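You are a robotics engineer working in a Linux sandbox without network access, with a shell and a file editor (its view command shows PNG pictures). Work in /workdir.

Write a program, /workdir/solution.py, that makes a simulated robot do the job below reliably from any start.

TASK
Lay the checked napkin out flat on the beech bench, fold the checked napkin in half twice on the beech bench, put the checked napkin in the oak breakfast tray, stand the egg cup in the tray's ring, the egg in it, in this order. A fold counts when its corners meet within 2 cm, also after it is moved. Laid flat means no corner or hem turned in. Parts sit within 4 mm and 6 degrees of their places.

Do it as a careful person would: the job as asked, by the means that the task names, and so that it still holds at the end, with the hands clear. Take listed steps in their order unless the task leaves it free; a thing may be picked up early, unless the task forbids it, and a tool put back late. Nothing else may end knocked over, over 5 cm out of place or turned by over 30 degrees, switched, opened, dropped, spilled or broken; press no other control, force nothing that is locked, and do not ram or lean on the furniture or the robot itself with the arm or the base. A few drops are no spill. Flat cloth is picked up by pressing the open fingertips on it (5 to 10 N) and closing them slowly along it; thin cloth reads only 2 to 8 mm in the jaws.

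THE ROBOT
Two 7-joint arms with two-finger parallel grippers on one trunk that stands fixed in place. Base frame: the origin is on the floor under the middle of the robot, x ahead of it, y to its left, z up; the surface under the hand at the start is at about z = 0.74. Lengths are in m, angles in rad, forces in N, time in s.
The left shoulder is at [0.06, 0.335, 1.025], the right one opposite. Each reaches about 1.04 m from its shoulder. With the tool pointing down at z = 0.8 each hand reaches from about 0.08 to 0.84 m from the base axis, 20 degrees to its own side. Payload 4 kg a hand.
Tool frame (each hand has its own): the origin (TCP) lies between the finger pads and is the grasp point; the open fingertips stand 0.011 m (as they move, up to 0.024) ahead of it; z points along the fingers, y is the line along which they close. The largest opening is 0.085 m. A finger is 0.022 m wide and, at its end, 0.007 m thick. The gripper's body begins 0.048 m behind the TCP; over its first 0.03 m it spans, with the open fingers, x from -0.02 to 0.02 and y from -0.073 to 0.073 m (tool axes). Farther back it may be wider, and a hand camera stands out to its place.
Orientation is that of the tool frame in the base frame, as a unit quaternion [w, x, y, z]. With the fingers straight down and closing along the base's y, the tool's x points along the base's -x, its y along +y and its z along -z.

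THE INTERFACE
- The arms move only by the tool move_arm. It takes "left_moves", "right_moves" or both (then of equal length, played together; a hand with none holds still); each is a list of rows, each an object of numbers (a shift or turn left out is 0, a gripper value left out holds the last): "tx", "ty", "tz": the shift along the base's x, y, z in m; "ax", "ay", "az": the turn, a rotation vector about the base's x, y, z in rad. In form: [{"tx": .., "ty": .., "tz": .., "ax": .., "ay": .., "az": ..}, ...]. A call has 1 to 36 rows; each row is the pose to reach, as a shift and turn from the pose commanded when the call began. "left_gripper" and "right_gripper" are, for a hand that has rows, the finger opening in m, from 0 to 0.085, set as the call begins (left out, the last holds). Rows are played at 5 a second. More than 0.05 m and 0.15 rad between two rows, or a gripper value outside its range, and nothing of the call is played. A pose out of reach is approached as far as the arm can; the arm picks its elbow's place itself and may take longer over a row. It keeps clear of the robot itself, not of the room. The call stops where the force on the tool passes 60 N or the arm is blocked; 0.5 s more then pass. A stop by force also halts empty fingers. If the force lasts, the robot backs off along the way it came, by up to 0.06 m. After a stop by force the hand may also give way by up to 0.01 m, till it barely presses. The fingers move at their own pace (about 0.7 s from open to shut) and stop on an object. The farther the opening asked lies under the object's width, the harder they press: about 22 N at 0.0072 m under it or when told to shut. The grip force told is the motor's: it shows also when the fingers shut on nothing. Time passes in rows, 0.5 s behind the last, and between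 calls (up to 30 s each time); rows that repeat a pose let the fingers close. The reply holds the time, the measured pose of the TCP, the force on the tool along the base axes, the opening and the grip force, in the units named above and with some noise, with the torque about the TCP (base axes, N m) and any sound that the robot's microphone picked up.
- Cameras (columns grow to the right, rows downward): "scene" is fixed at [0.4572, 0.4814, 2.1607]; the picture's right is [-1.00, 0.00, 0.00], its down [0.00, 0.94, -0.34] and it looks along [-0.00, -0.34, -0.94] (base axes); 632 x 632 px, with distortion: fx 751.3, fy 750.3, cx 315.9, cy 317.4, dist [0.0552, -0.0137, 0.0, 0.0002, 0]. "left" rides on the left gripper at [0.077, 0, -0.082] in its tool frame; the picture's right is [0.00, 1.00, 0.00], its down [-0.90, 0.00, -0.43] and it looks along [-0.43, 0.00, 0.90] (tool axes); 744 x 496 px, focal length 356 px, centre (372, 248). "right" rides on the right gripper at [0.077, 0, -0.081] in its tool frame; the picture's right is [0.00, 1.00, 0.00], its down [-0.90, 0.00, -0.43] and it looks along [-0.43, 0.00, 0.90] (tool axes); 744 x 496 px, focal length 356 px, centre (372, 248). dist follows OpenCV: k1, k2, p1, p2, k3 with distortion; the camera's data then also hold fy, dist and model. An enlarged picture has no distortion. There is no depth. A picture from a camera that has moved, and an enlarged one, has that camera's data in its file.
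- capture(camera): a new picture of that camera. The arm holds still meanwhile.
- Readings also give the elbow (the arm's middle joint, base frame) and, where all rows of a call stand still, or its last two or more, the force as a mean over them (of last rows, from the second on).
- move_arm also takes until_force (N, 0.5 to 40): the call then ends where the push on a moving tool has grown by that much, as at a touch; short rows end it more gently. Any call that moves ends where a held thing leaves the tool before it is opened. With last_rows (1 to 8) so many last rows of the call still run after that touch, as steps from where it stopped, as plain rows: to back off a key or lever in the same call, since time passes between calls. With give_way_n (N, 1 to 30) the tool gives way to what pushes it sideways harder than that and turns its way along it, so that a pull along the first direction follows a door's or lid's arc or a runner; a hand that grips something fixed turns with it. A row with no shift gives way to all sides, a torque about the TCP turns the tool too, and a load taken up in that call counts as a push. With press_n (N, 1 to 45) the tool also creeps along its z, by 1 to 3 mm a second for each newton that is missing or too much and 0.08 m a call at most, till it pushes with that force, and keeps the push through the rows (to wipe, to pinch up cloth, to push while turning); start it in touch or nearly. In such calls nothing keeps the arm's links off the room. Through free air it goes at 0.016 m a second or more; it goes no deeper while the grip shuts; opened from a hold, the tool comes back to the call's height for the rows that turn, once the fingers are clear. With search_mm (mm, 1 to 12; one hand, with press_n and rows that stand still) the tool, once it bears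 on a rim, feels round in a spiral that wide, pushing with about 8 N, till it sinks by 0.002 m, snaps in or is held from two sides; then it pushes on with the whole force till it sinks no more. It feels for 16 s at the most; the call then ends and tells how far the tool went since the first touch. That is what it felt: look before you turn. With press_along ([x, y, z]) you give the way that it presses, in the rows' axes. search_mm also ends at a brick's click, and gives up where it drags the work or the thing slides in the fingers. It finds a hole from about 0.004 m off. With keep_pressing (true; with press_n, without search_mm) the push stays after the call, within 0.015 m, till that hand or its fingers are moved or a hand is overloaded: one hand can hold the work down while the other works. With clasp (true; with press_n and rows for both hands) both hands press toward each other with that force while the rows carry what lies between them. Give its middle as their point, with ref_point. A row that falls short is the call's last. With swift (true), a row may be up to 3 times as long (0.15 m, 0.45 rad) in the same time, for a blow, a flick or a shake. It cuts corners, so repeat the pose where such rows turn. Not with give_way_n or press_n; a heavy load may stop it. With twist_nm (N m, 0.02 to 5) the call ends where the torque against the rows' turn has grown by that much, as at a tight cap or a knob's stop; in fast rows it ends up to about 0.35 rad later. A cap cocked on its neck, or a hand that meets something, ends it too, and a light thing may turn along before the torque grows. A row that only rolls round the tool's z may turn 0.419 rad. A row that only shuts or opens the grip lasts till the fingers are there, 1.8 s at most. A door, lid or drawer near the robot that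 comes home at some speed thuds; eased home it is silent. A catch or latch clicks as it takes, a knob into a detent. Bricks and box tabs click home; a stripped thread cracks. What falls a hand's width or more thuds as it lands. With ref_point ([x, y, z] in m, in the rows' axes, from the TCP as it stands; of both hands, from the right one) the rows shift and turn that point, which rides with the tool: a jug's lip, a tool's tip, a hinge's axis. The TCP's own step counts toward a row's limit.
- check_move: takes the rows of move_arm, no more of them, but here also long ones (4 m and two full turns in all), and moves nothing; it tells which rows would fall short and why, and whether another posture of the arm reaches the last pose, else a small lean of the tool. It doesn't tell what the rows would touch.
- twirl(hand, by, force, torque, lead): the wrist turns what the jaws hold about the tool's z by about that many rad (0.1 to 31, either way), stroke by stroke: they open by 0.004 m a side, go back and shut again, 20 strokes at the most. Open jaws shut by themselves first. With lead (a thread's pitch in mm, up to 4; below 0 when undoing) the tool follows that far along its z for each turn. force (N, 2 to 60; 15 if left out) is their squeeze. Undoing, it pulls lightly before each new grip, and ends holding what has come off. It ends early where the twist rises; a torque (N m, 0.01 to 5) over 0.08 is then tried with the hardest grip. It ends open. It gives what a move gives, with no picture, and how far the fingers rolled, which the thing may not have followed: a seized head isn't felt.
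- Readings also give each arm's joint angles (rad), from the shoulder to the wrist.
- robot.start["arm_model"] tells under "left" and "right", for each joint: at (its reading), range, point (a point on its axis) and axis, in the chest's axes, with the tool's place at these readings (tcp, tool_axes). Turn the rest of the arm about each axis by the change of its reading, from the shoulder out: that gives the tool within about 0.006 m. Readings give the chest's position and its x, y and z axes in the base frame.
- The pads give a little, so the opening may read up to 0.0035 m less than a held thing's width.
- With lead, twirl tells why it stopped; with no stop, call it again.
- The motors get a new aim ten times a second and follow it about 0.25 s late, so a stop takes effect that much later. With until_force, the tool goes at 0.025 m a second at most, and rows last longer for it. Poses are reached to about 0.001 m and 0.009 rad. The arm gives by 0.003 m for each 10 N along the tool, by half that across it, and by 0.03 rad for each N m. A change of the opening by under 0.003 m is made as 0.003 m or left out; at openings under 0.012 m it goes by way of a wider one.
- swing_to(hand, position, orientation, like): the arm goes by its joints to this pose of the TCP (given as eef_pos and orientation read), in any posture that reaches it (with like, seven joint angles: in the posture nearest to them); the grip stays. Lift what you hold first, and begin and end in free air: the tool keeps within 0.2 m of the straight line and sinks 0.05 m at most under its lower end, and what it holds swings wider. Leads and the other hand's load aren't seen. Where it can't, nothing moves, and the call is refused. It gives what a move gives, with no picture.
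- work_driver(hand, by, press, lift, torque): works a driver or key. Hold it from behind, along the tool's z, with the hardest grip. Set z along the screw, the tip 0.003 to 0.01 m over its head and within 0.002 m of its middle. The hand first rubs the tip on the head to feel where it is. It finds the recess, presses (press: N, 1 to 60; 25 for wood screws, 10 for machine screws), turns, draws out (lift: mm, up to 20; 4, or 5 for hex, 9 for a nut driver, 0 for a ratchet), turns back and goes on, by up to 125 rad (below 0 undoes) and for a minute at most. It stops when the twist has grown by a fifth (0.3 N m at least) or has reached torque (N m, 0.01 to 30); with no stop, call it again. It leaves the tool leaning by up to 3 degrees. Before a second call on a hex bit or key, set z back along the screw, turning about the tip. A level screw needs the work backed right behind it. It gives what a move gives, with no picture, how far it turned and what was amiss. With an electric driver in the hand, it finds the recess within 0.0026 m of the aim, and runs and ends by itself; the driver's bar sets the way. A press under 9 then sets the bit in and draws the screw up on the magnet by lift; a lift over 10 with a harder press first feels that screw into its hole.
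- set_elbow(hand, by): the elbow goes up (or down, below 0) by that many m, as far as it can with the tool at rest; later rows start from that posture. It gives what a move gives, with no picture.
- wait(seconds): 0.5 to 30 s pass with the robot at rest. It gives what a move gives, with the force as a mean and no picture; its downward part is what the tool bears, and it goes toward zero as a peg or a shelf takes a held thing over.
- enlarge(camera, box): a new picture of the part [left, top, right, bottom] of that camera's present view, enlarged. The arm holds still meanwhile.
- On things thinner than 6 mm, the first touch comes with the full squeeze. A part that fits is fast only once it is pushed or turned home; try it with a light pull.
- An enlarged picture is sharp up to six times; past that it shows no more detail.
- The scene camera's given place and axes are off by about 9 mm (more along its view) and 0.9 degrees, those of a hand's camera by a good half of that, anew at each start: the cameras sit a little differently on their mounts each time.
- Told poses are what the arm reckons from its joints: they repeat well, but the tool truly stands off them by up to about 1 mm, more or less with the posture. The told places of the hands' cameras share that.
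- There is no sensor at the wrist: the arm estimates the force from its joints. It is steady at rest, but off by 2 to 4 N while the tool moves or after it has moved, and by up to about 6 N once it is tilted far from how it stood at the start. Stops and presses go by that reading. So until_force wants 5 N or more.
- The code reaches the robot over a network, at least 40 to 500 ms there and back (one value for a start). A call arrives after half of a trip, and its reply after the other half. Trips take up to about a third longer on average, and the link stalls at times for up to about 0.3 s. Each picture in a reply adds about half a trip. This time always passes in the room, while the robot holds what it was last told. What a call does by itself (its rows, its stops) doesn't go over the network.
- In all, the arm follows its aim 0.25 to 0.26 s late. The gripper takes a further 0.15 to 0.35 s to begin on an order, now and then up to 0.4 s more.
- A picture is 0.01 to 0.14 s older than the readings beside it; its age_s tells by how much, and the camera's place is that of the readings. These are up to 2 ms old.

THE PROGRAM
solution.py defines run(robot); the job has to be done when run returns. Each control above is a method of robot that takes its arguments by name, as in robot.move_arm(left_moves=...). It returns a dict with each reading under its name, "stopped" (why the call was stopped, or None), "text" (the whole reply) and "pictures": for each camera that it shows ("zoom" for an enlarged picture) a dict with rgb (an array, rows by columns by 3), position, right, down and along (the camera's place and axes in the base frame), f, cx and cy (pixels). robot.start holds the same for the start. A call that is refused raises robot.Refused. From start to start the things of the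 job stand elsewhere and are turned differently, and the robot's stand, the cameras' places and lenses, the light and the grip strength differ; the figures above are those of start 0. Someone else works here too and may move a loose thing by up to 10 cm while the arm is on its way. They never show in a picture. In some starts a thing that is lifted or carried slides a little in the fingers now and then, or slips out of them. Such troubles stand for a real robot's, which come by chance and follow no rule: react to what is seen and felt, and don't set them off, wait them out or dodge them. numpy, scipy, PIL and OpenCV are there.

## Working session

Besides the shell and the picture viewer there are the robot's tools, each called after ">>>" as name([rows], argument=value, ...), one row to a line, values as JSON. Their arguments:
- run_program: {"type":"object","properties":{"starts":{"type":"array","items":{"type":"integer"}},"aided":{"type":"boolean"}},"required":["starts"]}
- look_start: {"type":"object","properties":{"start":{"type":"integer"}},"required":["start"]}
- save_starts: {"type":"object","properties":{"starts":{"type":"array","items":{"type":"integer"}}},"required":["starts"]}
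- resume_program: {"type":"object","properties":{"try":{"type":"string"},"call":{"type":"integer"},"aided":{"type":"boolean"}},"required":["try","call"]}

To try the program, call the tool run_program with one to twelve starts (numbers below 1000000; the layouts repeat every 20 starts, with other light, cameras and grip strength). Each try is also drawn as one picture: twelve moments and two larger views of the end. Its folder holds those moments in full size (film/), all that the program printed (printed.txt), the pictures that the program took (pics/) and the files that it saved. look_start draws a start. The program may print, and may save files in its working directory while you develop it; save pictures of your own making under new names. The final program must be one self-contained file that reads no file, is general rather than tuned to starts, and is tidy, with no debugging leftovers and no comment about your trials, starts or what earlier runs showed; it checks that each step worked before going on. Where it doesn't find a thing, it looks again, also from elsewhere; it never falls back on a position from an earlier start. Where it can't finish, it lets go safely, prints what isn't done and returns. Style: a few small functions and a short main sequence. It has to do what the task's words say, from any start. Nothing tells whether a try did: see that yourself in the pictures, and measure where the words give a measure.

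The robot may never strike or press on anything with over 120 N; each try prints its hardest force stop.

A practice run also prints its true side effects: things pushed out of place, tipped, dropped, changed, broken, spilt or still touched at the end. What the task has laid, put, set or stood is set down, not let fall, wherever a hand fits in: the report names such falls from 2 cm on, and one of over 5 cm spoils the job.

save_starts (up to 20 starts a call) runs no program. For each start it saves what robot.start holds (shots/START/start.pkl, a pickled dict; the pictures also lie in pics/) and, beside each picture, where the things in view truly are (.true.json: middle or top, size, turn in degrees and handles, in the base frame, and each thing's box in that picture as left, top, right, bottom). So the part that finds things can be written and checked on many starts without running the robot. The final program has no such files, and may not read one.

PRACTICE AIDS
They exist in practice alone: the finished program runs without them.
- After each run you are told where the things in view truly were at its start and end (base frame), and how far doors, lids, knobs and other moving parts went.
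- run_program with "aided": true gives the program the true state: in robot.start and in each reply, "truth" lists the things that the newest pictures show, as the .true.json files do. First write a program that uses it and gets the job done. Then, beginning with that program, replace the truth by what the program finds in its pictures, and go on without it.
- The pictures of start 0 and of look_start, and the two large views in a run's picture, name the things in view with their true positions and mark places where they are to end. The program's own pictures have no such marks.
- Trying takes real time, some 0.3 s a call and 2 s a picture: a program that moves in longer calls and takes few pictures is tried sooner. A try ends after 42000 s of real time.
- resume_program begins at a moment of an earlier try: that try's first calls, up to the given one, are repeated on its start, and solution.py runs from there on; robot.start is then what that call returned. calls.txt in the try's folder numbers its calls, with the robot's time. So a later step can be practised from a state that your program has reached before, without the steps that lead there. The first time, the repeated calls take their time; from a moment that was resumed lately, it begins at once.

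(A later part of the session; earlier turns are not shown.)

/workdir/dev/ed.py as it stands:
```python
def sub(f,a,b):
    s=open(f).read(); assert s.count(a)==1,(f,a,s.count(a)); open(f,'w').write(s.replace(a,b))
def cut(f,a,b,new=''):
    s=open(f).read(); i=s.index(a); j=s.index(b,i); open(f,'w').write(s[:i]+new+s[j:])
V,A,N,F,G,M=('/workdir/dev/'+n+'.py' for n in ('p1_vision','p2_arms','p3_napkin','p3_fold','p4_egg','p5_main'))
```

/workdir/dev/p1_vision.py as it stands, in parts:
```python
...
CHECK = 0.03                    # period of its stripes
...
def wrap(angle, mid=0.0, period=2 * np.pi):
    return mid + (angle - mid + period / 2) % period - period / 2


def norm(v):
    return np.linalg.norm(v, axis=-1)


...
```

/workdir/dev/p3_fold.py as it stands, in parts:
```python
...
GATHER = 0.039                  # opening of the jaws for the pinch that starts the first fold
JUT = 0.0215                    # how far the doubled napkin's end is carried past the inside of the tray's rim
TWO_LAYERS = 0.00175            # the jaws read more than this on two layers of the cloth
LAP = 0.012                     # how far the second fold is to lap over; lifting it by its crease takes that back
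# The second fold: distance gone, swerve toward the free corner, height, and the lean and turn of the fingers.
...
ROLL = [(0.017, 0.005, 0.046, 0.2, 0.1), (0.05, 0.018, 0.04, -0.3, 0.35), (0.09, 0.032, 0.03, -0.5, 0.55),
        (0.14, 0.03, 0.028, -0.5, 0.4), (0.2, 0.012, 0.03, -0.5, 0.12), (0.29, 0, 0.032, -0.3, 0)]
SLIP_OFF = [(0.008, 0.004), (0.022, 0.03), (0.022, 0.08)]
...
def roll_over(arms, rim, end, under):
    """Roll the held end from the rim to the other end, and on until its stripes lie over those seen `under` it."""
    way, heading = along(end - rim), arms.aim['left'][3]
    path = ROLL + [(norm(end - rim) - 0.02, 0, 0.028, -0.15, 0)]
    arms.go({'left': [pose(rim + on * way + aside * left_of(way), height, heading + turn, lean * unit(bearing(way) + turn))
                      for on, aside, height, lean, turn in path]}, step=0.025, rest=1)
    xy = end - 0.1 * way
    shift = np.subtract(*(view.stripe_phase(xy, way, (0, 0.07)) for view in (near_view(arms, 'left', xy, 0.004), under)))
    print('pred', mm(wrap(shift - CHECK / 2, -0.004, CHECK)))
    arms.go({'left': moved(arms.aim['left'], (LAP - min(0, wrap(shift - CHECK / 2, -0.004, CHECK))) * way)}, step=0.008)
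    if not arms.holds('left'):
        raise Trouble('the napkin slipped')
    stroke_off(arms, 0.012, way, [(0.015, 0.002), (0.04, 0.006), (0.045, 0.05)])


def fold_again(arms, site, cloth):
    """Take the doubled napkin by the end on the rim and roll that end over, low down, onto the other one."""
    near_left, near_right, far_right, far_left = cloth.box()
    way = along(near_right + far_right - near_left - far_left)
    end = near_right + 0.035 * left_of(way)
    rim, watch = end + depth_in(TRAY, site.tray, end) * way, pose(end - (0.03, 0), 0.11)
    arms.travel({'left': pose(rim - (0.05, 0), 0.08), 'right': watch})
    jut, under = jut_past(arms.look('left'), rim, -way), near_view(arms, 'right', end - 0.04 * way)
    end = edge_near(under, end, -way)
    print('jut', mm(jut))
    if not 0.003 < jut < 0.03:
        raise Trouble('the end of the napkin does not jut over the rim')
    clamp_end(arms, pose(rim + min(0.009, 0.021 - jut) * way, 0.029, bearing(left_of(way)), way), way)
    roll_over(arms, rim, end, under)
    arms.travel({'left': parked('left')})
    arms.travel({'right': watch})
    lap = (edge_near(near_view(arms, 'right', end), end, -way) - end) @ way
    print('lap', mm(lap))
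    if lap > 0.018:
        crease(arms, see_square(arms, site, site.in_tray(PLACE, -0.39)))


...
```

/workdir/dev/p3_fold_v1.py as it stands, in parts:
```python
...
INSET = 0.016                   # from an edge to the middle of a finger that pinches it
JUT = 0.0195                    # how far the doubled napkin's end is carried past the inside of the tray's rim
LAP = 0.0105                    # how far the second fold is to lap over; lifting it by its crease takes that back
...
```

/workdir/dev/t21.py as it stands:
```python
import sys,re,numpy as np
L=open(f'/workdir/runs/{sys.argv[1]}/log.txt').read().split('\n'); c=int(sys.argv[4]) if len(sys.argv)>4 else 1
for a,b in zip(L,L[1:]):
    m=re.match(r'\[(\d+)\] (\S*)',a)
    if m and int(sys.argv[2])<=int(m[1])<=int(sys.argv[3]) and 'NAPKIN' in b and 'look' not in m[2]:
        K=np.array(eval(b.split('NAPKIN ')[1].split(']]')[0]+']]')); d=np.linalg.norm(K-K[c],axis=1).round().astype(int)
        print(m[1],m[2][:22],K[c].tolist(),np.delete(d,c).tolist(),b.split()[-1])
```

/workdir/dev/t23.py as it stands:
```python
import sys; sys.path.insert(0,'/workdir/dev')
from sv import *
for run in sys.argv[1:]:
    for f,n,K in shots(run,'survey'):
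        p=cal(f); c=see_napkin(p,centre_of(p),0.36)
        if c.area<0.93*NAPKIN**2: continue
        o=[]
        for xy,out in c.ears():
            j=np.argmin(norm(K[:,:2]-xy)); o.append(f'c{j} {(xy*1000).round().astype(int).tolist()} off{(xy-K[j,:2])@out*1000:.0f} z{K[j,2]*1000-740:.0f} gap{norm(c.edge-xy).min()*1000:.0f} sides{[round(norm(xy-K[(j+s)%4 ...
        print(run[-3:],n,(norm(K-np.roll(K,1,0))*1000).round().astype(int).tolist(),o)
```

```bash
cd /workdir/dev; python3 - <<'E'
from ed import *
sub(F,"(LAP - min(0, wrap(shift - CHECK / 2, -0.004, CHECK))) * way","max(0, LAP - wrap(shift - CHECK / 2, -0.002, CHECK)) * way")
sub(F,"LAP = 0.012 ","LAP = 0.007 ")
sub(F,"JUT = 0.0215 ","JUT = 0.0195 ")
sub(F,"if lap > 0.018:","if lap > 0.017:")
sub(F,"(0.29, 0, 0.032, -0.3, 0)]","(0.29, 0.003, 0.032, -0.3, 0)]")
sub(F,"(norm(end - rim) - 0.02, 0, 0.028","(norm(end - rim) - 0.02, 0.003, 0.028")
E
SZ=235 N=1,9 python3 sv.py 8 0.3 survey 250_start179 250_start169 250_start172 250_start177 250_start162; cp /tmp/a.png /tmp/b.png;  SZ=235 N=0,16 python3 sv.py 8 0.25 draw_out 250_start179 250_start169
```

```text
(no output)
```

View /tmp/b.png

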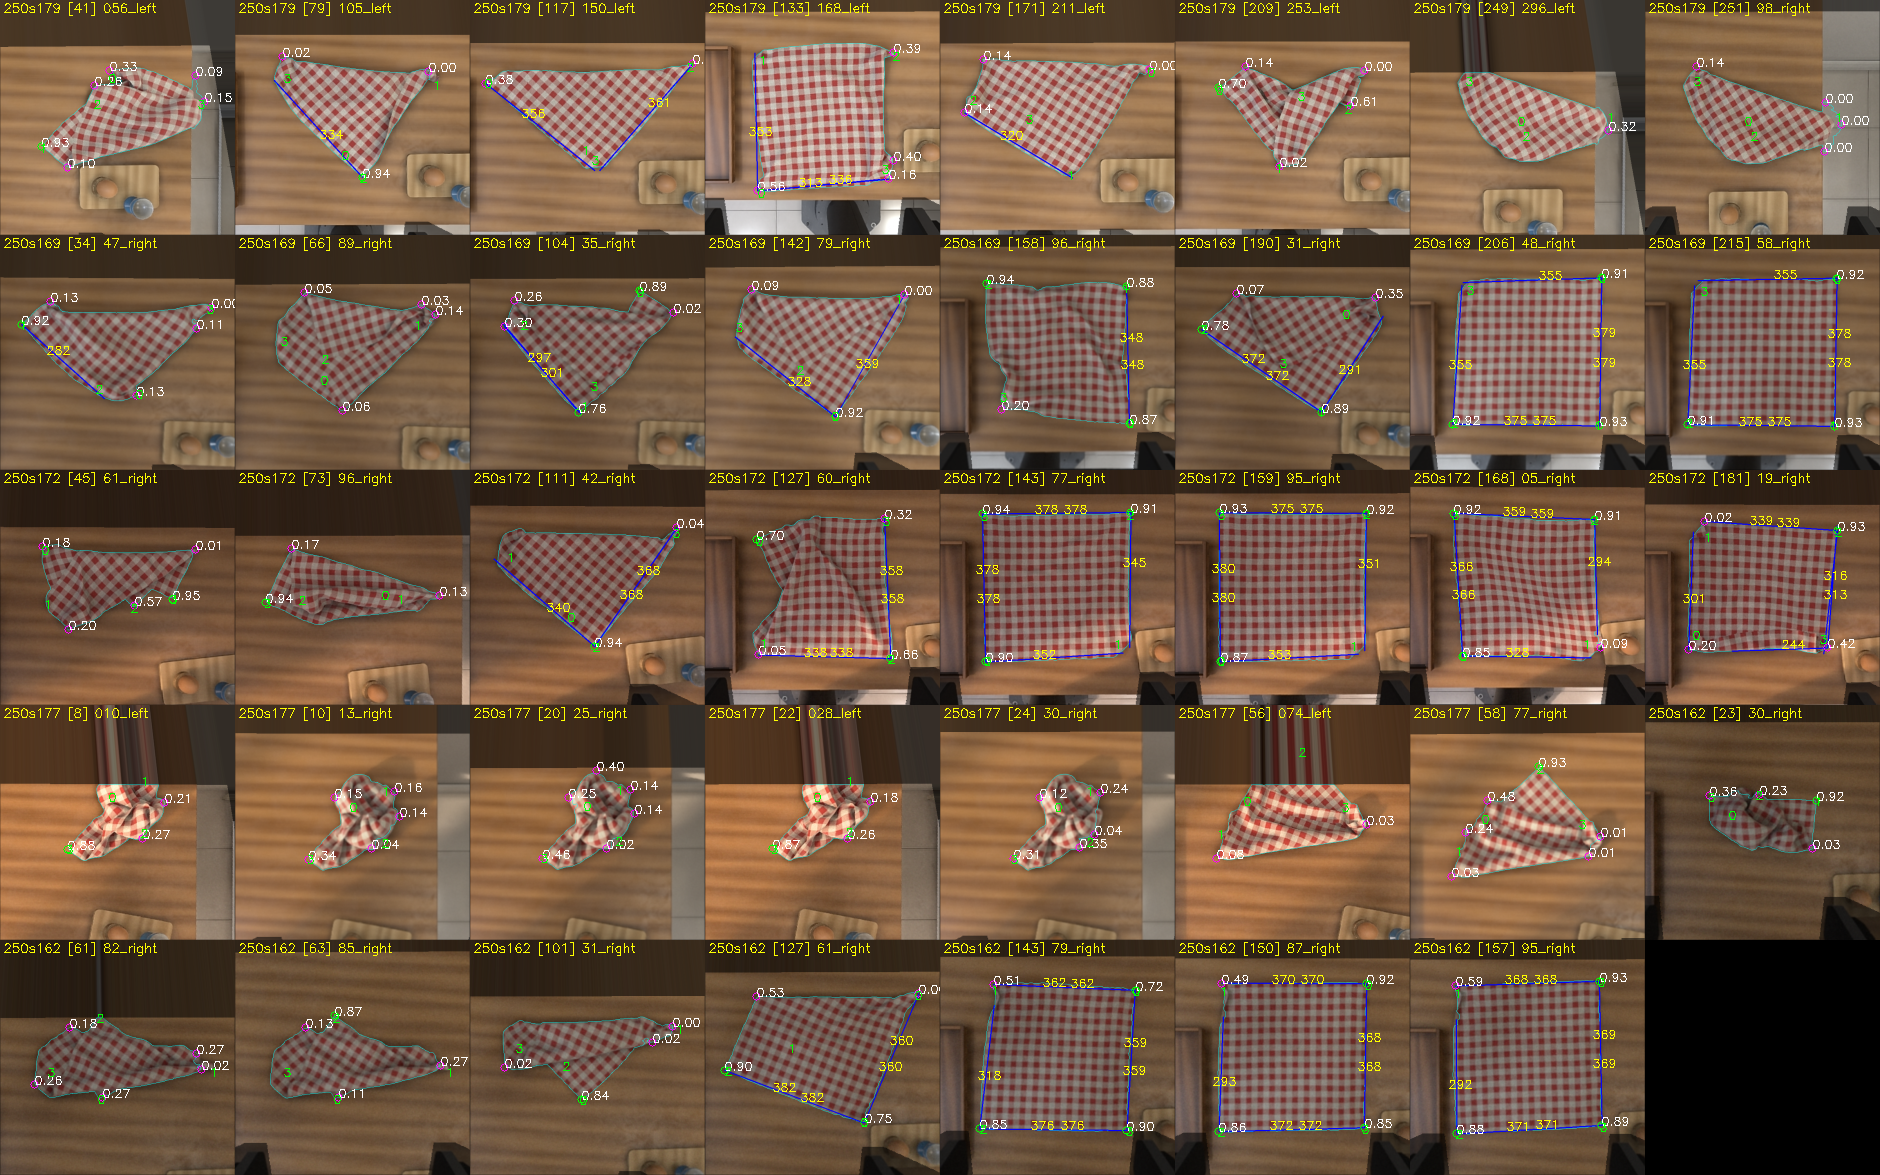

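View /tmp/a.png

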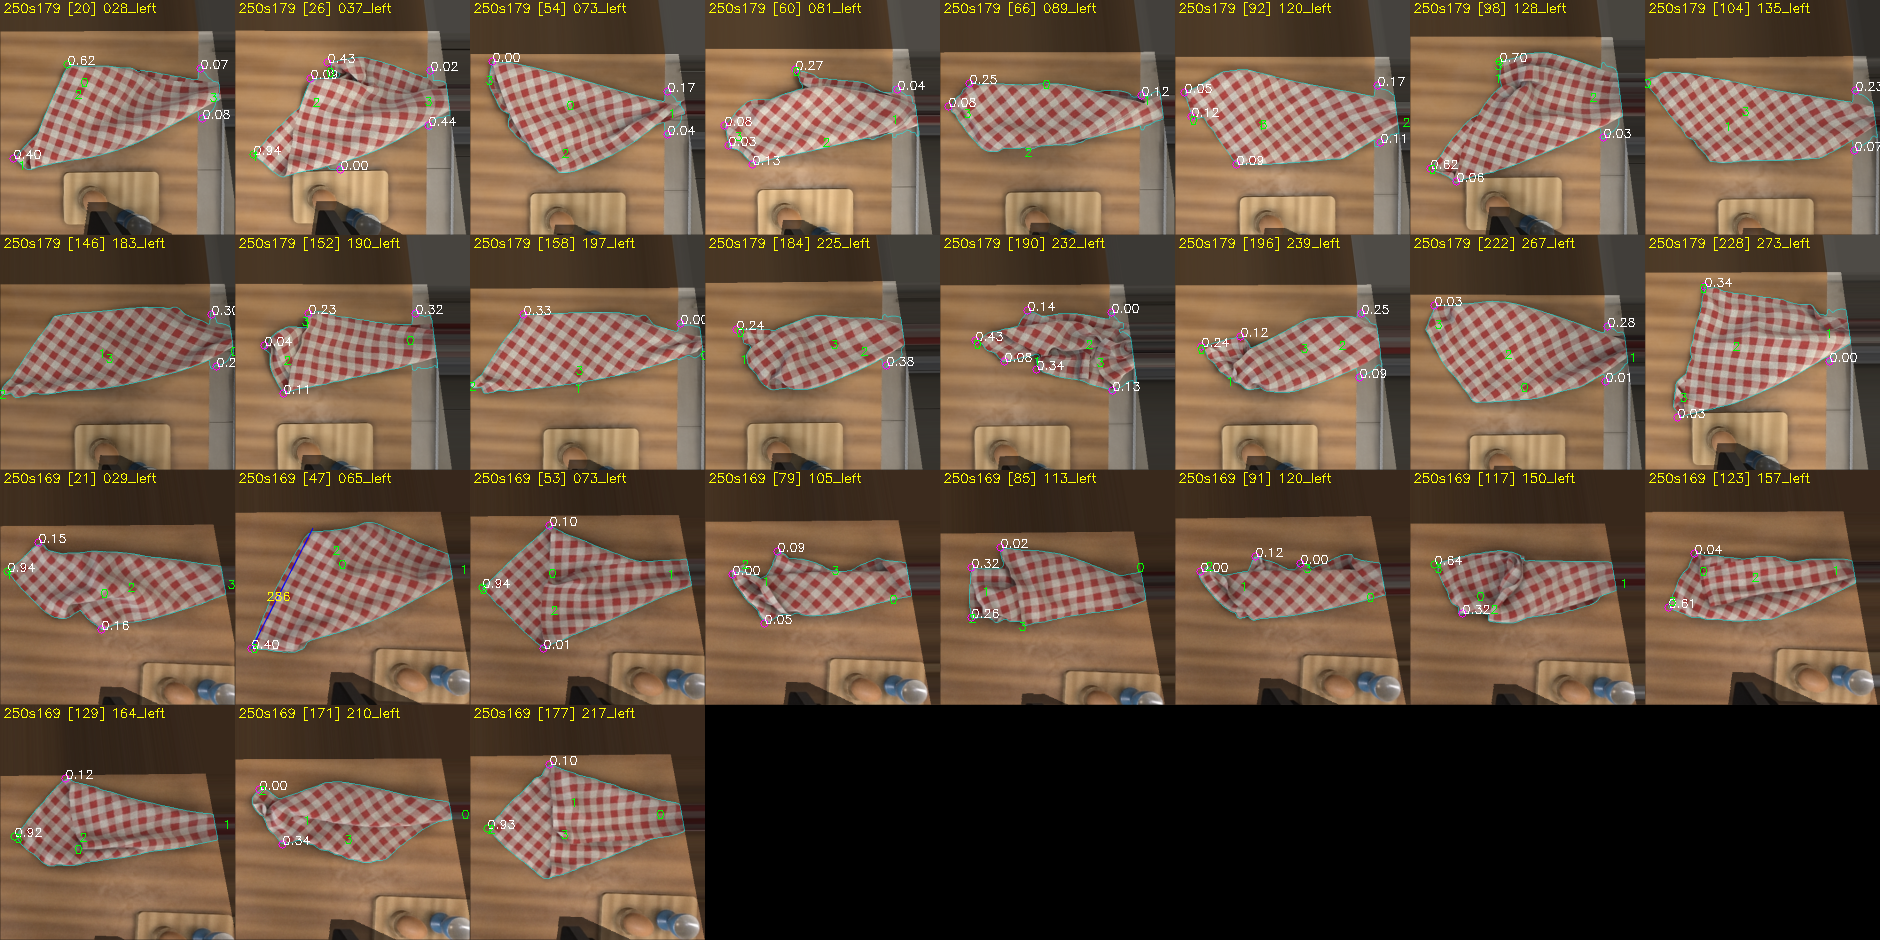

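```bash
cd /workdir/dev; awk '/^def dog_ear/,/^def lies_flat/' p3_v8.py; grep LEAST_HEM p3_v8.py | head -1; for x in 51 52 53; do echo "## $x"; cat x$x.py; done; python3 t23.py 250_start169 250_start172 250_start174 250_start162 250_start177;  SZ=300 N=7,20 python3 sv.py 6 0.23 survey 250_start169 250_start162 250_start174
```

```text
def dog_ear(cloth):
    """Where a corner is lacking from a napkin that otherwise lies flat; None if that is not how it lies."""
    gap, *corner = max((norm(cloth.edge - xy).min(), *xy) for xy in cloth.box())
    return np.array(corner) if gap > 0.011 and cloth.area > 0.95 * NAPKIN ** 2 else None


def sweep(arms, site, cloth, far):
    """Brush the two near or the two far corners outward, and press them flat."""
    box = cloth.box()
    corners, way = dict(zip(HANDS, box[:1:-1] if far else box[:2])), along(box[0] - box[3] if far else box[3] - box[0])
    across = {h: along(sum(corners.values()) / 2 - xy) for h, xy in corners.items()}
    strokes = {h: [raised(spot(h, with_room(site, xy + d * (way + across[h]), across[h], 0.022), bearing(way - across[h]), np.pi), 0.001)
                   for d in (0.044, 0.011)] for h, xy in corners.items()}
    arms.travel({h: raised(s[0], 0.03) for h, s in strokes.items()}, 0.0)
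    arms.go(strokes, step=0.01)
    arms.still(HANDS, 5, press_n=6)
    arms.go({h: moved(arms.aim[h], -0.007 * across[h]) for h in HANDS}, step=0.002, rest=4, press_n=6)
    arms.lift(HANDS, 0.05, 0.02)


def iron(arms, site, cloth):
    """Press out a creased corner; if it lies underneath, turn the napkin over to get at it."""
    ear = dog_ear(cloth)
    sweep(arms, site, cloth, ear[0] > cloth.centre[0])
    cloth = survey(arms, site, site.middle)
    hold = max(hem_holds(site, cloth), key=lambda h: h.merit + 10 * min(norm(p[:2] - ear) for p in h.spots.values()), default=None)
    if hold and dog_ear(cloth) is not None:
        hang_flat(arms, site, hold._replace(way=-hold.way))
        sweep(arms, site, survey(arms, site, site.middle), hold.way > 0)


def lies_flat(cloth):
## 51

def lacking_corner(cloth):
    for hem in sorted(cloth.hems(), key=lambda h: -h.tip.match):
        way = along(hem.ends[1] - hem.ends[0])
        corner = hem.ends[0] + NAPKIN * way
        edge = cloth.edge[np.argmin(norm(cloth.edge - corner))]
        if hem.tip.match > 0.6 and abs(way[1]) > 0.7 and 0.008 < norm(edge - corner) < 0.05:
            return corner, edge

def run(robot):
    v = slot()
    arms, site = resumed(robot)
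    for k in range(2):
        cloth = survey(arms, site, site.middle); print(mm(K()), [(round(h.length * 1000), h.full) for h in hem_holds(site, cloth)])
        if not lacking_corner(cloth): return
        corner, edge = lacking_corner(cloth); print(mm(corner), mm(edge))
        hand = 'left' if corner[1] > site.y else 'right'
        inward, lack = along(edge - corner), norm(edge - corner)
        at = lambda d: spot(hand, corner + d * inward, bearing(inward), np.pi)
        arms.travel({h: raised(at(lack), 0.11) if h == hand else parked(h) for h in HANDS})
        for start, end in ((lack + 0.007, 3.4 * lack + 0.007), (2.4 * lack + 0.008, 0.005)):
            arms.travel({hand: raised(at(start), 0.03)}, 0.0); arms.go({hand: at(start)}); arms.still([hand], 3, press_n=4)
            arms.go({hand: moved(arms.aim[hand], (end - start) * inward)}, step=0.012, press_n=4); arms.lift([hand], 0.03, 0.02)
            print(mm(K()))
    cloth = survey(arms, site, site.middle); print(mm(K()), [(round(h.length * 1000), h.full) for h in hem_holds(site, cloth)])
## 52

def run(robot):
    dev(robot, 230); g = globals(); f = g['draw_out']
    def draw_out(arms, *a):
        v = f(arms, *a); print('T', v.tail(arms.aim['right'][:2])[1], end=' '); return v
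    g['draw_out'] = draw_out
    try: arms = Arms(R); lay_flat(arms, Site(arms)); print('FLAT')
    except SystemError as e: print('END', e)
## 53

def run(robot):
    arms, site = resumed(robot, *SITES[80])
    for k in range(3):
        cloth = survey(arms, site, site.middle)
        hold = max(hem_holds(site, cloth), key=lambda h: h.merit + 5 * h.way * (k == 1))
        print(hold.way, hold.length)
        turn_over(arms, site, hold)
    cloth = survey(arms, site, site.middle)
169 206 [339, 374, 369, 341] ['c3 [679, 84] off34 z1 gap17 sides[364, 362]']
169 215 [340, 374, 369, 340] ['c3 [682, 90] off41 z1 gap20 sides[370, 365]']
169 224 [340, 374, 369, 340] ['c3 [682, 90] off41 z1 gap21 sides[370, 365]']
169 260 [344, 372, 369, 334] []
172 143 [372, 339, 330, 373] ['c1 [341, -230] off48 z3 gap27 sides[357, 375]']
172 159 [374, 342, 337, 370] ['c1 [333, -213] off46 z3 gap26 sides[367, 374]']
174 49 [365, 367, 369, 374] ['c1 [316, 217] off3 z1 gap6 sides[375, 363]']
174 275 [364, 318, 359, 366] ['c1 [314, 224] off34 z1 gap19 sides[377, 346]', 'c0 [665, 231] off6 z1 gap5 sides[323, 367]']
174 284 [367, 332, 358, 365] ['c1 [314, 224] off34 z1 gap19 sides[376, 360]']
174 291 [368, 344, 359, 365] ['c1 [286, 221] off30 z1 gap17 sides[376, 369]']
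174 293 [368, 344, 359, 365] ['c1 [286, 222] off31 z1 gap17 sides[377, 369]']
174 302 [369, 342, 347, 367] ['c1 [279, 224] off45 z1 gap26 sides[378, 372]']
174 304 [369, 342, 347, 367] ['c1 [279, 224] off45 z1 gap26 sides[378, 373]']
174 320 [353, 354, 357, 369] ['c1 [325, 214] off28 z1 gap18 sides[380, 370]']
174 329 [353, 357, 359, 369] ['c1 [323, 214] off25 z1 gap16 sides[380, 372]']
174 338 [353, 357, 359, 369] ['c1 [323, 214] off25 z1 gap16 sides[380, 372]']
162 143 [360, 360, 357, 373] []
162 150 [370, 367, 360, 368] []
162 157 [369, 365, 360, 368] []
162 173 [368, 364, 359, 339] []
162 180 [372, 364, 359, 363] []
162 182 [372, 364, 359, 363] []
162 189 [372, 365, 361, 364] []
162 191 [372, 365, 361, 364] []
162 207 [371, 370, 357, 365] []
162 214 [374, 368, 368, 366] []
162 221 [375, 370, 368, 365] []
162 251 [364, 369, 362, 368] []
162 267 [364, 366, 351, 367] ['c1 [301, 197] off-3 z4 gap4 sides[353, 358]']
162 274 [370, 366, 372, 376] []
162 281 [372, 374, 373, 374] []Traceback (most recent call last):
  File "/workdir/dev/t23.py", line 6, in <module>
    if c.area<0.93*NAPKIN**2: continue
       ^^^^^^
AttributeError: 'NoneType' object has no attribute 'area'
```

View /tmp/a.png

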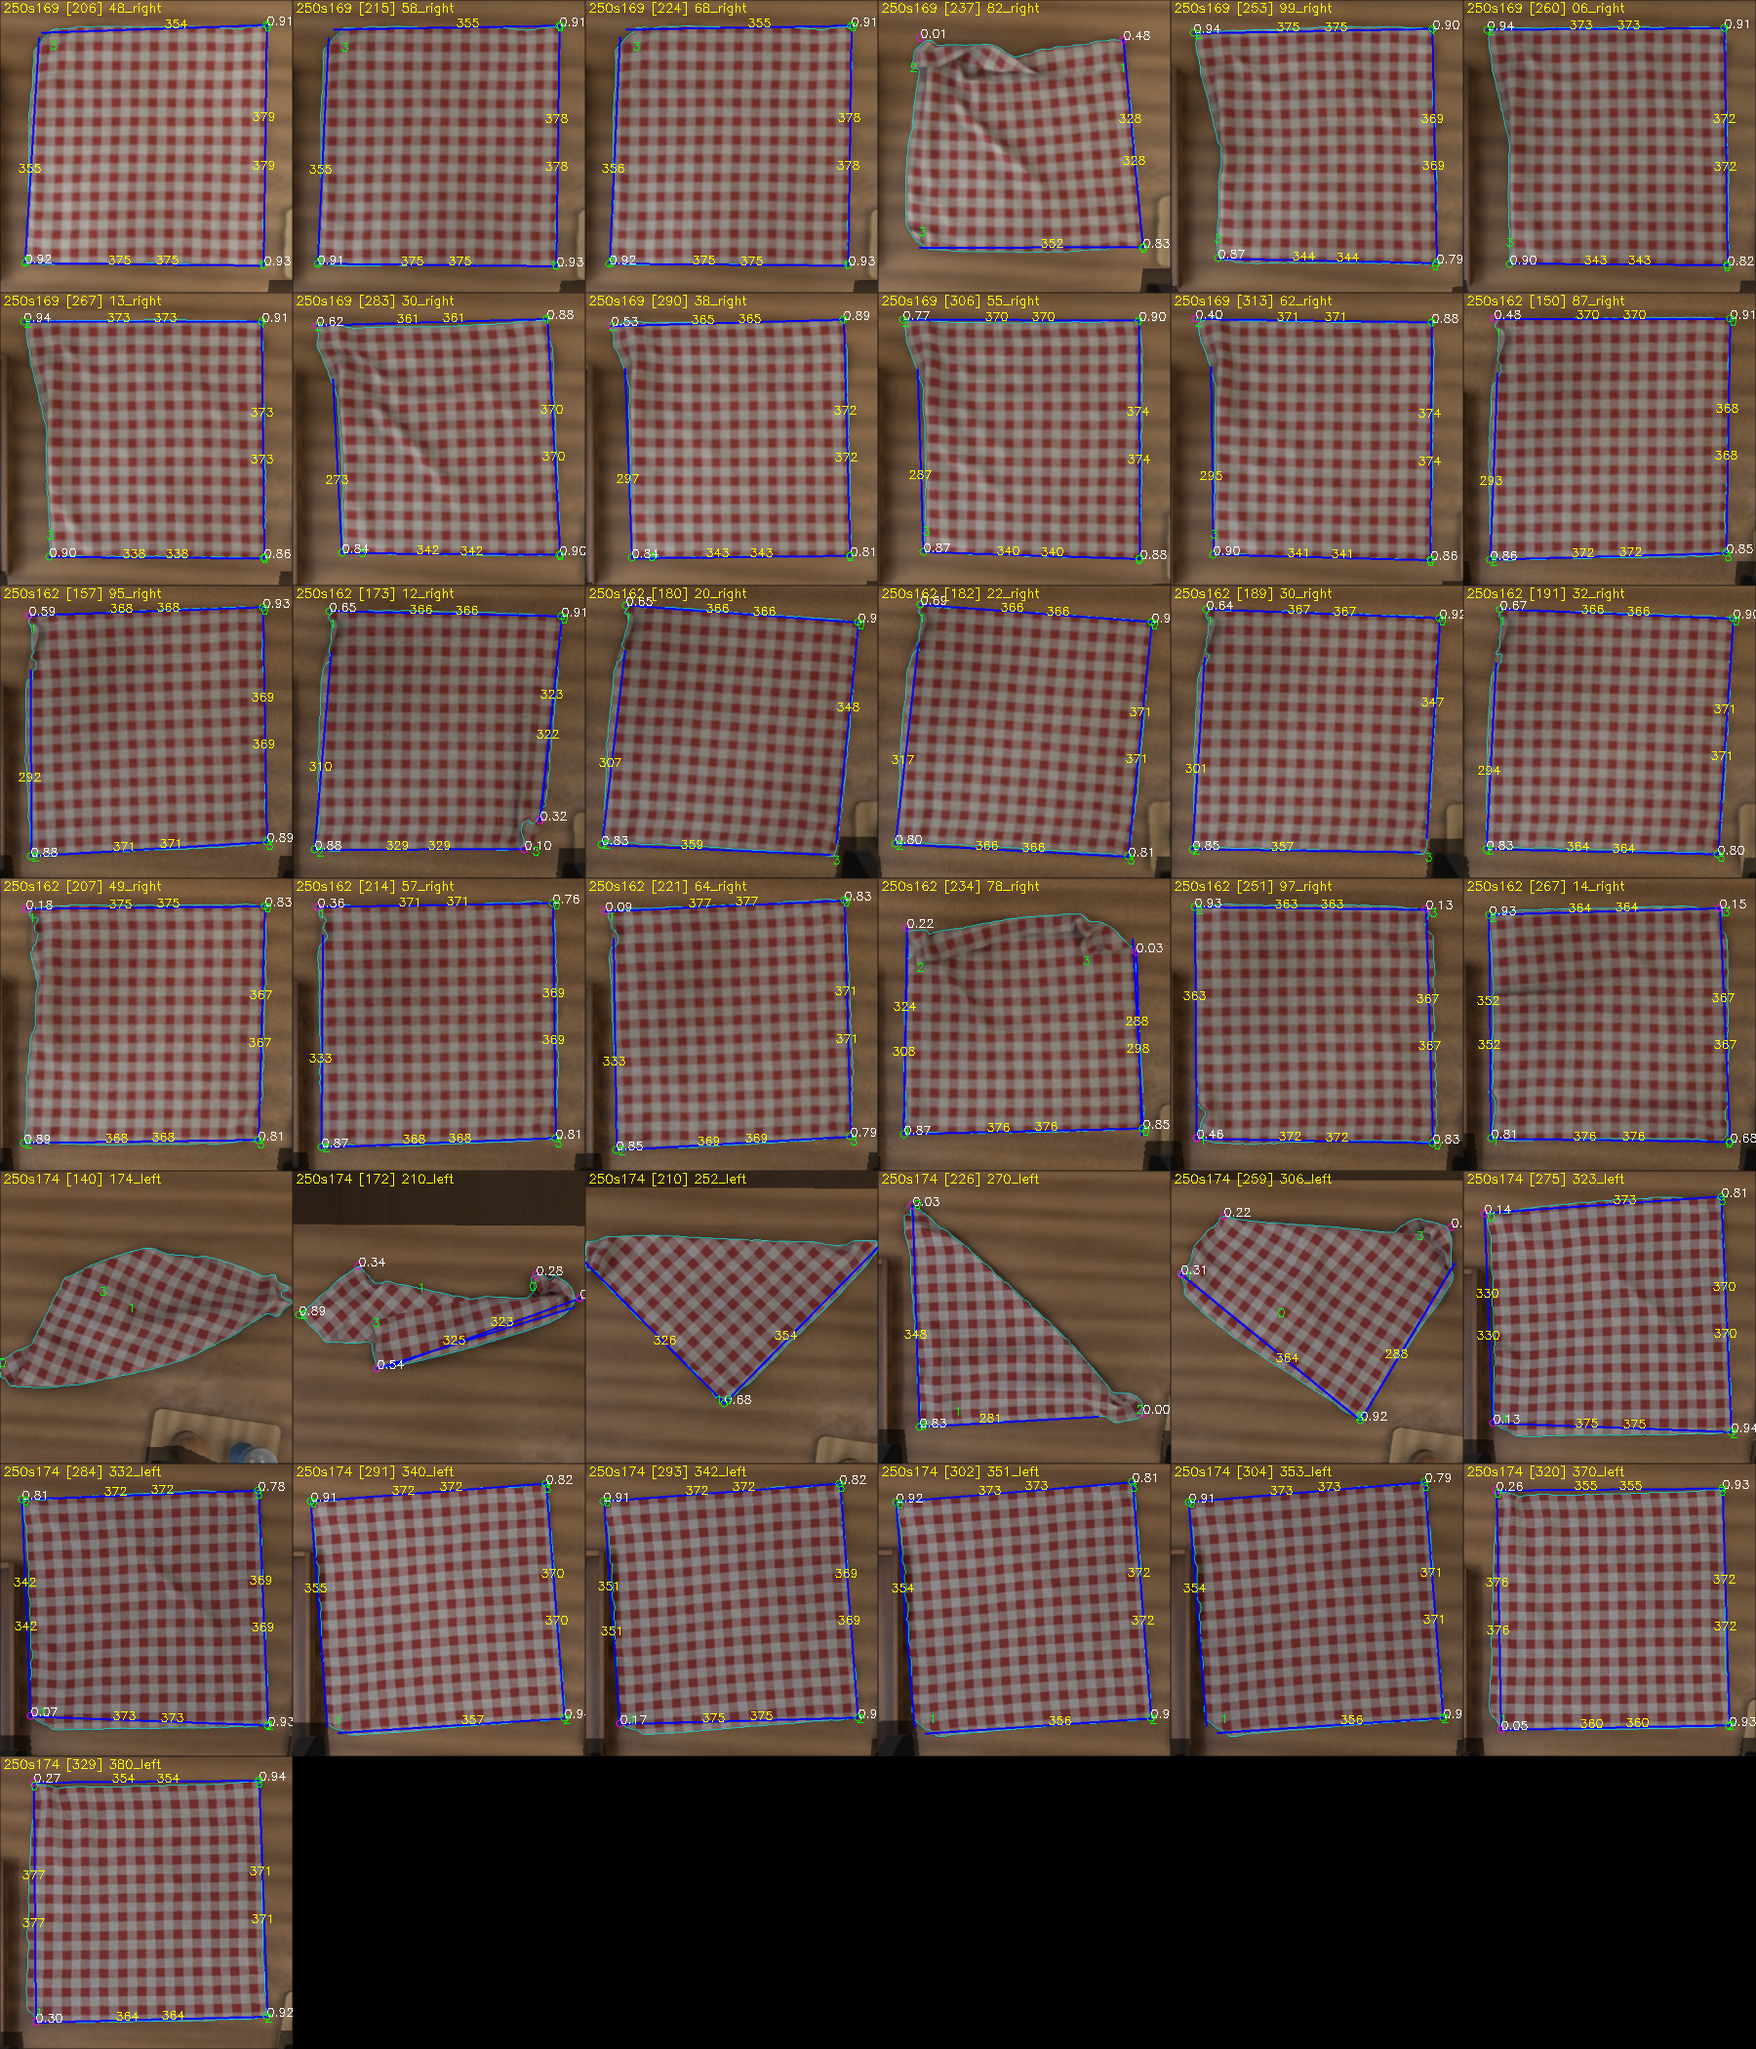

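```bash
cd /workdir/dev; diff p3_fold.py p3_fold_v3.py; python3 t21.py 250_start169 1 320 3 | tr '\n' ';' | cut -c1-9000
```

```text
6,12c6,8
< JUT = 0.0195                    # how far the doubled napkin's end is carried past the inside of the tray's rim
< TWO_LAYERS = 0.00175            # the jaws read more than this on two layers of the cloth
< LAP = 0.007                     # how far the second fold is to lap over; lifting it by its crease takes that back
< # The second fold: distance gone, swerve toward the free corner, height, and the lean and turn of the fingers.
< # The swerve peels the end over from the held corner on, so that the free one is not left behind.
< ROLL = [(0.017, 0.005, 0.046, 0.2, 0.1), (0.05, 0.018, 0.04, -0.3, 0.35), (0.09, 0.032, 0.03, -0.5, 0.55),
<         (0.14, 0.03, 0.028, -0.5, 0.4), (0.2, 0.012, 0.03, -0.5, 0.12), (0.29, 0.003, 0.032, -0.3, 0)]
---
> JUT = 0.0215                    # how far the doubled napkin's end is carried past the inside of the tray's rim
> LAP = 0.012                     # how far the second fold is to lap over; lifting it by its crease takes that back
> ROLL = [(0.017, 0.05, 0.2), (0.052, 0.05, -0.3), (0.11, 0.038, -0.5), (0.19, 0.03, -0.5), (0.29, 0.032, -0.3)]
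70c66
<     for least in (TWO_LAYERS, TWO_LAYERS, TWO_LAYERS / 2):
---
>     for _ in range(2):
73c69
<         if arms.opening('left') > least:
---
>         if arms.holds('left'):
76d71
<         p = moved(p, 0.002 * way)
94,96c89,90
<     path = ROLL + [(norm(end - rim) - 0.02, 0.003, 0.028, -0.15, 0)]
<     arms.go({'left': [pose(rim + on * way + aside * left_of(way), height, heading + turn, lean * unit(bearing(way) + turn))
<                       for on, aside, height, lean, turn in path]}, step=0.025, rest=1)
---
>     path = ROLL + [(norm(end - rim) - 0.02, 0.028, -0.15)]
>     arms.go({'left': [pose(rim + on * way, height, heading, lean * way) for on, height, lean in path]}, step=0.025, rest=1)
100c94
<     arms.go({'left': moved(arms.aim['left'], max(0, LAP - wrap(shift - CHECK / 2, -0.002, CHECK)) * way)}, step=0.008)
---
>     arms.go({'left': moved(arms.aim['left'], (LAP - min(0, wrap(shift - CHECK / 2, -0.004, CHECK))) * way)}, step=0.008)
124c118
<     if lap > 0.017:
---
>     if lap > 0.018:
1 __init__>unwind>swing [543, -239, 741] [170, 256, 221] 0.798;9 open_out>travel>go [543, -239, 741] [170, 256, 221] 0.798;10 pinch>travel>go [543, -239, 741] [170, 256, 221] 0.798;11 open_out>pinch>go [540, -236, 741] [174, 260, 225] 0.798;12 pinch>shut>still [541, -235, 741] [174, 260, 226] 0.798;13 open_out>pinch>shut [541, -235, 741] [174, 260, 226] 0.797;14 open_out>pinch>shut [537, -245, 759] [173, 257, 219] 0.796;15 open_out>pinch>shut [539, -240, 761] [174, 259, 223] 0.796;16 pinch>lift>go [538, -240, 787] [180, 263, 227] 0.797;17 open_out>draw_out>go [540, -2, 1242] [347, 506, 338] 1.244;18 spread>open_out>draw_o [541, -1, 1242] [347, 500, 342] 1.244;19 open_out>draw_out>go [568, -496, 818] [282, 478, 226] 0.818;20 draw_out>travel>go [568, -497, 818] [283, 479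, 227] 0.818;22 pinch>travel>go [568, -496, 818] [282, 478, 226] 0.818;23 open_out>pinch>go [568, -496, 818] [282, 477, 226] 0.818;24 pinch>shut>still [568, -496, 818] [282, 477, 226] 0.818;25 open_out>pinch>shut [568, -496, 818] [282, 476, 226] 0.818;26 open_out>pinch>shut [568, -496, 818] [282, 475, 226] 0.818;27 open_out>pinch>shut [568, -496, 818] [282, 471, 226] 0.818;28 pinch>lift>go [568, -496, 818] [282, 475, 226] 0.818;29 open_out>drape>go [342, -416, 1113] [365, 449, 361] 1.113;30 open_out>drape>go [682, -415, 768] [276, 466, 341] 0.777;31 open_out>release>still [678, -426, 755] [278, 479, 346] 0.776;32 release>lift>go [684, -427, 753] [283, 481, 350] 0.776;35 open_out>travel>go [684, -427, 753] [283, 481, 350] 0.776;36 pinch>travel>go [684, -427, 753] [283, 481, 350] 0.776;37 open_out>pinch>go [684, -427, 753] [283, 481, 350] 0.776;38 pinch>shut>still [684, -427, 753] [283, 482, 350] 0.776;39 open_out>pinch>shut [684, -427, 753] [286, 483, 351] 0.776;40 open_out>pinch>shut [681, -427, 753] [289, 474, 349] 0.776;41 open_out>pinch>shut [679, -427, 753] [288, 471, 347] 0.777;42 pinch>lift>go [677, -427, 753] [290, 476, 347] 0.779;43 open_out>draw_out>go [500, 112, 776] [203, 475, 202] 1.247;44 spread>open_out>draw_o [513, 101, 777] [193, 472, 190] 1.248;45 open_out>draw_out>go [402, -49, 741] [260, 485, 273] 0.813;46 draw_out>travel>go [402, -49, 741] [260, 484, 273] 0.814;48 open_out>draw_out>go [520, -58, 741] [187, 508, 198] 1.243;49 open_out>draw_out>go [541, -9, 761] [162, 507, 171] 1.264;50 spread>open_out>draw_o [522, -22, 763] [179, 507, 181] 1.264;51 open_out>draw_out>go [536, -35, 741] [151, 408, 157] 0.817;52 draw_out>travel>go [536, -35, 741] [151, 408, 157] 0.817;54 pinch>travel>go [536, -35, 741] [151, 408, 157] 0.816;55 open_out>pinch>go [536, -35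, 741] [151, 408, 157] 0.817;56 pinch>shut>still [536, -35, 741] [151, 408, 157] 0.817;57 open_out>pinch>shut [539, -34, 741] [152, 409, 158] 0.817;58 open_out>pinch>shut [545, -31, 741] [153, 412, 157] 0.817;59 open_out>pinch>shut [562, -34, 741] [135, 408, 155] 0.817;60 pinch>lift>go [563, -37, 741] [132, 405, 154] 0.816;61 open_out>drape>go [336, 8, 1034] [103, 359, 133] 1.116;62 open_out>drape>go [616, -4, 741] [144, 344, 116] 0.769;63 open_out>release>still [616, -5, 741] [143, 350, 114] 0.778;64 release>lift>go [616, -5, 741] [143, 348, 114] 0.775;67 open_out>travel>go [616, -5, 741] [143, 348, 114] 0.775;68 pinch>travel>go [616, -5, 741] [143, 348, 114] 0.775;69 open_out>pinch>go [616, -5, 741] [143, 348, 114] 0.775;70 pinch>shut>still [616, -5, 741] [142, 348, 114] 0.775;71 open_out>pinch>shut [612, -4, 741] [145, 347, 113] 0.775;72 open_out>pinch>shut [606, -4, 741] [151, 344, 111] 0.774;73 open_out>pinch>shut [605, -4, 741] [157, 343, 110] 0.774;74 pinch>lift>go [606, -2, 741] [170, 344, 111] 0.782;75 open_out>draw_out>go [584, -33, 981] [241, 133, 199] 1.247;76 spread>open_out>draw_o [582, -30, 979] [241, 133, 192] 1.247;77 open_out>draw_out>go [588, -319, 741] [143, 149, 190] 0.817;78 draw_out>travel>go [588, -319, 741] [142, 149, 190] 0.817;80 open_out>draw_out>go [481, 18, 969] [235, 121, 190] 1.238;81 open_out>draw_out>go [488, 63, 995] [226, 118, 182] 1.265;82 spread>open_out>draw_o [482, 55, 996] [229, 122, 184] 1.264;83 open_out>draw_out>go [495, -215, 764] [283, 109, 108] 0.816;84 draw_out>travel>go [495, -215, 764] [283, 109, 108] 0.815;86 open_out>draw_out>go [598, -61, 950] [249, 117, 195] 1.222;87 open_out>draw_out>go [599, -32, 975] [245, 122, 208] 1.246;88 spread>open_out>draw_o [603, -17, 974] [246, 117, 193] 1.246;89 open_out>draw_out>go [585,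 -318, 741] [152, 141, 209] 0.814;90 draw_out>travel>go [585, -318, 741] [152, 141, 209] 0.813;92 pinch>travel>go [585, -318, 741] [152, 141, 209] 0.813;93 open_out>pinch>go [585, -318, 741] [152, 142, 209] 0.813;94 pinch>shut>still [585, -318, 741] [152, 141, 209] 0.814;95 open_out>pinch>shut [585, -319, 741] [151, 139, 208] 0.814;96 open_out>pinch>shut [587, -320, 741] [149, 142, 208] 0.814;97 open_out>pinch>shut [588, -320, 741] [149, 143, 211] 0.814;98 pinch>lift>go [588, -320, 741] [149, 144, 212] 0.813;99 open_out>drape>go [317, -195, 901] [215, 118, 281] 1.116;100 open_out>drape>go [488, -193, 757] [218, 58, 248] 0.782;101 open_out>release>still [488, -193, 757] [198, 58, 237] 0.784;102 release>lift>go [488, -193, 757] [238, 58, 237] 0.788;105 open_out>travel>go [488, -193, 757] [267, 58, 237] 0.764;106 pinch>travel>go [488, -193, 757] [267, 58, 237] 0.764;107 open_out>pinch>go [488, -193, 757] [267, 57, 237] 0.764;108 pinch>shut>still [488, -192, 757] [268, 58, 237] 0.764;109 open_out>pinch>shut [486, -188, 755] [270, 57, 235] 0.765;110 open_out>pinch>shut [483, -185, 754] [268, 54, 233] 0.765;111 open_out>pinch>shut [481, -183, 755] [267, 54, 226] 0.765;112 pinch>lift>go [479, -187, 763] [268, 46, 229] 0.78;113 open_out>draw_out>go [583, 118, 921] [132, 314, 123] 1.249;114 spread>open_out>draw_o [581, 127, 882] [125, 344, 157] 1.248;115 open_out>draw_out>go [597, -95, 757] [109, 397, 147] 0.809;116 draw_out>travel>go [597, -95, 757] [109, 398, 147] 0.809;118 open_out>draw_out>go [539, -21, 774] [143, 424, 168] 1.223;119 open_out>draw_out>go [511, 14, 797] [144, 430, 170] 1.248;120 spread>open_out>draw_o [525, 2, 798] [147, 430, 166] 1.247;121 open_out>draw_out>go [502, -86, 741] [93, 357, 183] 0.807;122 draw_out>travel>go [502, -86, 741] [93, 357, 183] 0.807;124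 open_out>draw_out>go [568, -7, 791] [123, 394, 147] 1.225;125 open_out>draw_out>go [547, 71, 817] [134, 400, 147] 1.25;126 spread>open_out>draw_o [555, 59, 817] [127, 398, 145] 1.249;127 open_out>draw_out>go [557, -53, 757] [131, 449, 140] 0.808;128 draw_out>travel>go [557, -53, 757] [131, 449, 140] 0.808;130 pinch>travel>go [557, -53, 757] [131, 449, 140] 0.808;131 open_out>pinch>go [557, -53, 757] [131, 448, 140] 0.808;132 pinch>shut>still [559, -54, 756] [130, 446, 139] 0.808;133 open_out>pinch>shut [563, -52, 755] [133, 448, 141] 0.808;134 open_out>pinch>shut [569, -49, 756] [137, 451, 144] 0.808;135 open_out>pinch>shut [583, -51, 755] [140, 450, 140] 0.808;136 pinch>lift>go [593, -49, 746] [143, 452, 142] 0.808;137 open_out>drape>go [323, 43, 1066] [355, 439, 223] 1.115;138 open_out>drape>go [609, 12, 743] [334, 408, 191] 0.772;139 open_out>release>still [610, 12, 742] [334, 415, 191] 0.774;140 release>lift>go [610, 12, 743] [334, 415, 191] 0.767;143 pinch>travel>go [610, 12, 743] [334, 415, 191] 0.767;144 hang_flat>pinch>go [610, 12, 742] [334, 415, 191] 0.767;145 pinch>shut>still [610, 13, 740] [333, 416, 192] 0.768;146 hang_flat>pinch>shut [600, 6, 740] [306, 411, 179] 0.769;147 hang_flat>pinch>shut [587, 0, 740] [278, 408, 168] 0.768;148 hang_flat>pinch>shut [584, 1, 747] [271, 411, 168] 0.77;149 pinch>lift>go [581, -3, 745] [257, 407, 164] 0.782;150 hang_flat>drape>go [787, 17, 1093] [242, 372, 273] 1.149;151 hang_flat>drape>go [413, 12, 742] [231, 372, 294] 0.775;152 spread>hang_flat>go [373, 6, 745] [217, 384, 292] 0.768;153 hang_flat>unpinch>stil [373, 6, 745] [217, 384, 292] 0.768;154 spread>hang_flat>unpin [383, 30, 745] [280, 393, 283] 0.767;155 spread>hang_flat>unpin [382, 59, 740] [344, 415, 285] 0.778;156 unpinch>lift>go [376, 61, 743] [332, 422, 291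] 0.779;159 open_out>travel>go [376, 61, 743] [332, 422, 291] 0.779;160 pinch>travel>go [376, 61, 743] [332, 422, 291] 0.779;161 open_out>pinch>go [376, 61, 743] [332, 422, 291] 0.779;162 pinch>shut>still [376, 61, 743] [332, 422, 291] 0.779;163 open_out>pinch>shut [374, 59, 743] [329, 421, 294] 0.778;164 open_out>pinch>shut [370, 54, 741] [325, 420, 298] 0.777;165 open_out>pinch>shut [366, 46, 741] [316, 417, 304] 0.777;166 pinch>lift>go [364, 43, 741] [316, 417, 306] 0.79;167 open_out>draw_out>go [497, 0, 955] [292, 122, 203] 1.257;168 spread>open_out>draw_o [489, 16, 951] [298, 117, 193] 1.257;169 open_out>draw_out>go [521, -249, 741] [269, 96, 210] 0.821;170 draw_out>travel>go [521, -249, 741] [268, 96, 210] 0.821;172 open_out>draw_out>go [518, 46, 921] [323, 100, 211] 1.243;173 open_out>draw_out>go [520, 77, 935] [335, 87, 198] 1.269;174 spread>open_out>draw_o [523, 69, 932] [337, 87, 196] 1.269;175 open_out>draw_out>go [527, -228, 766] [217, 74, 157] 0.822;176 draw_out>travel>go [527, -228, 766] [21
```

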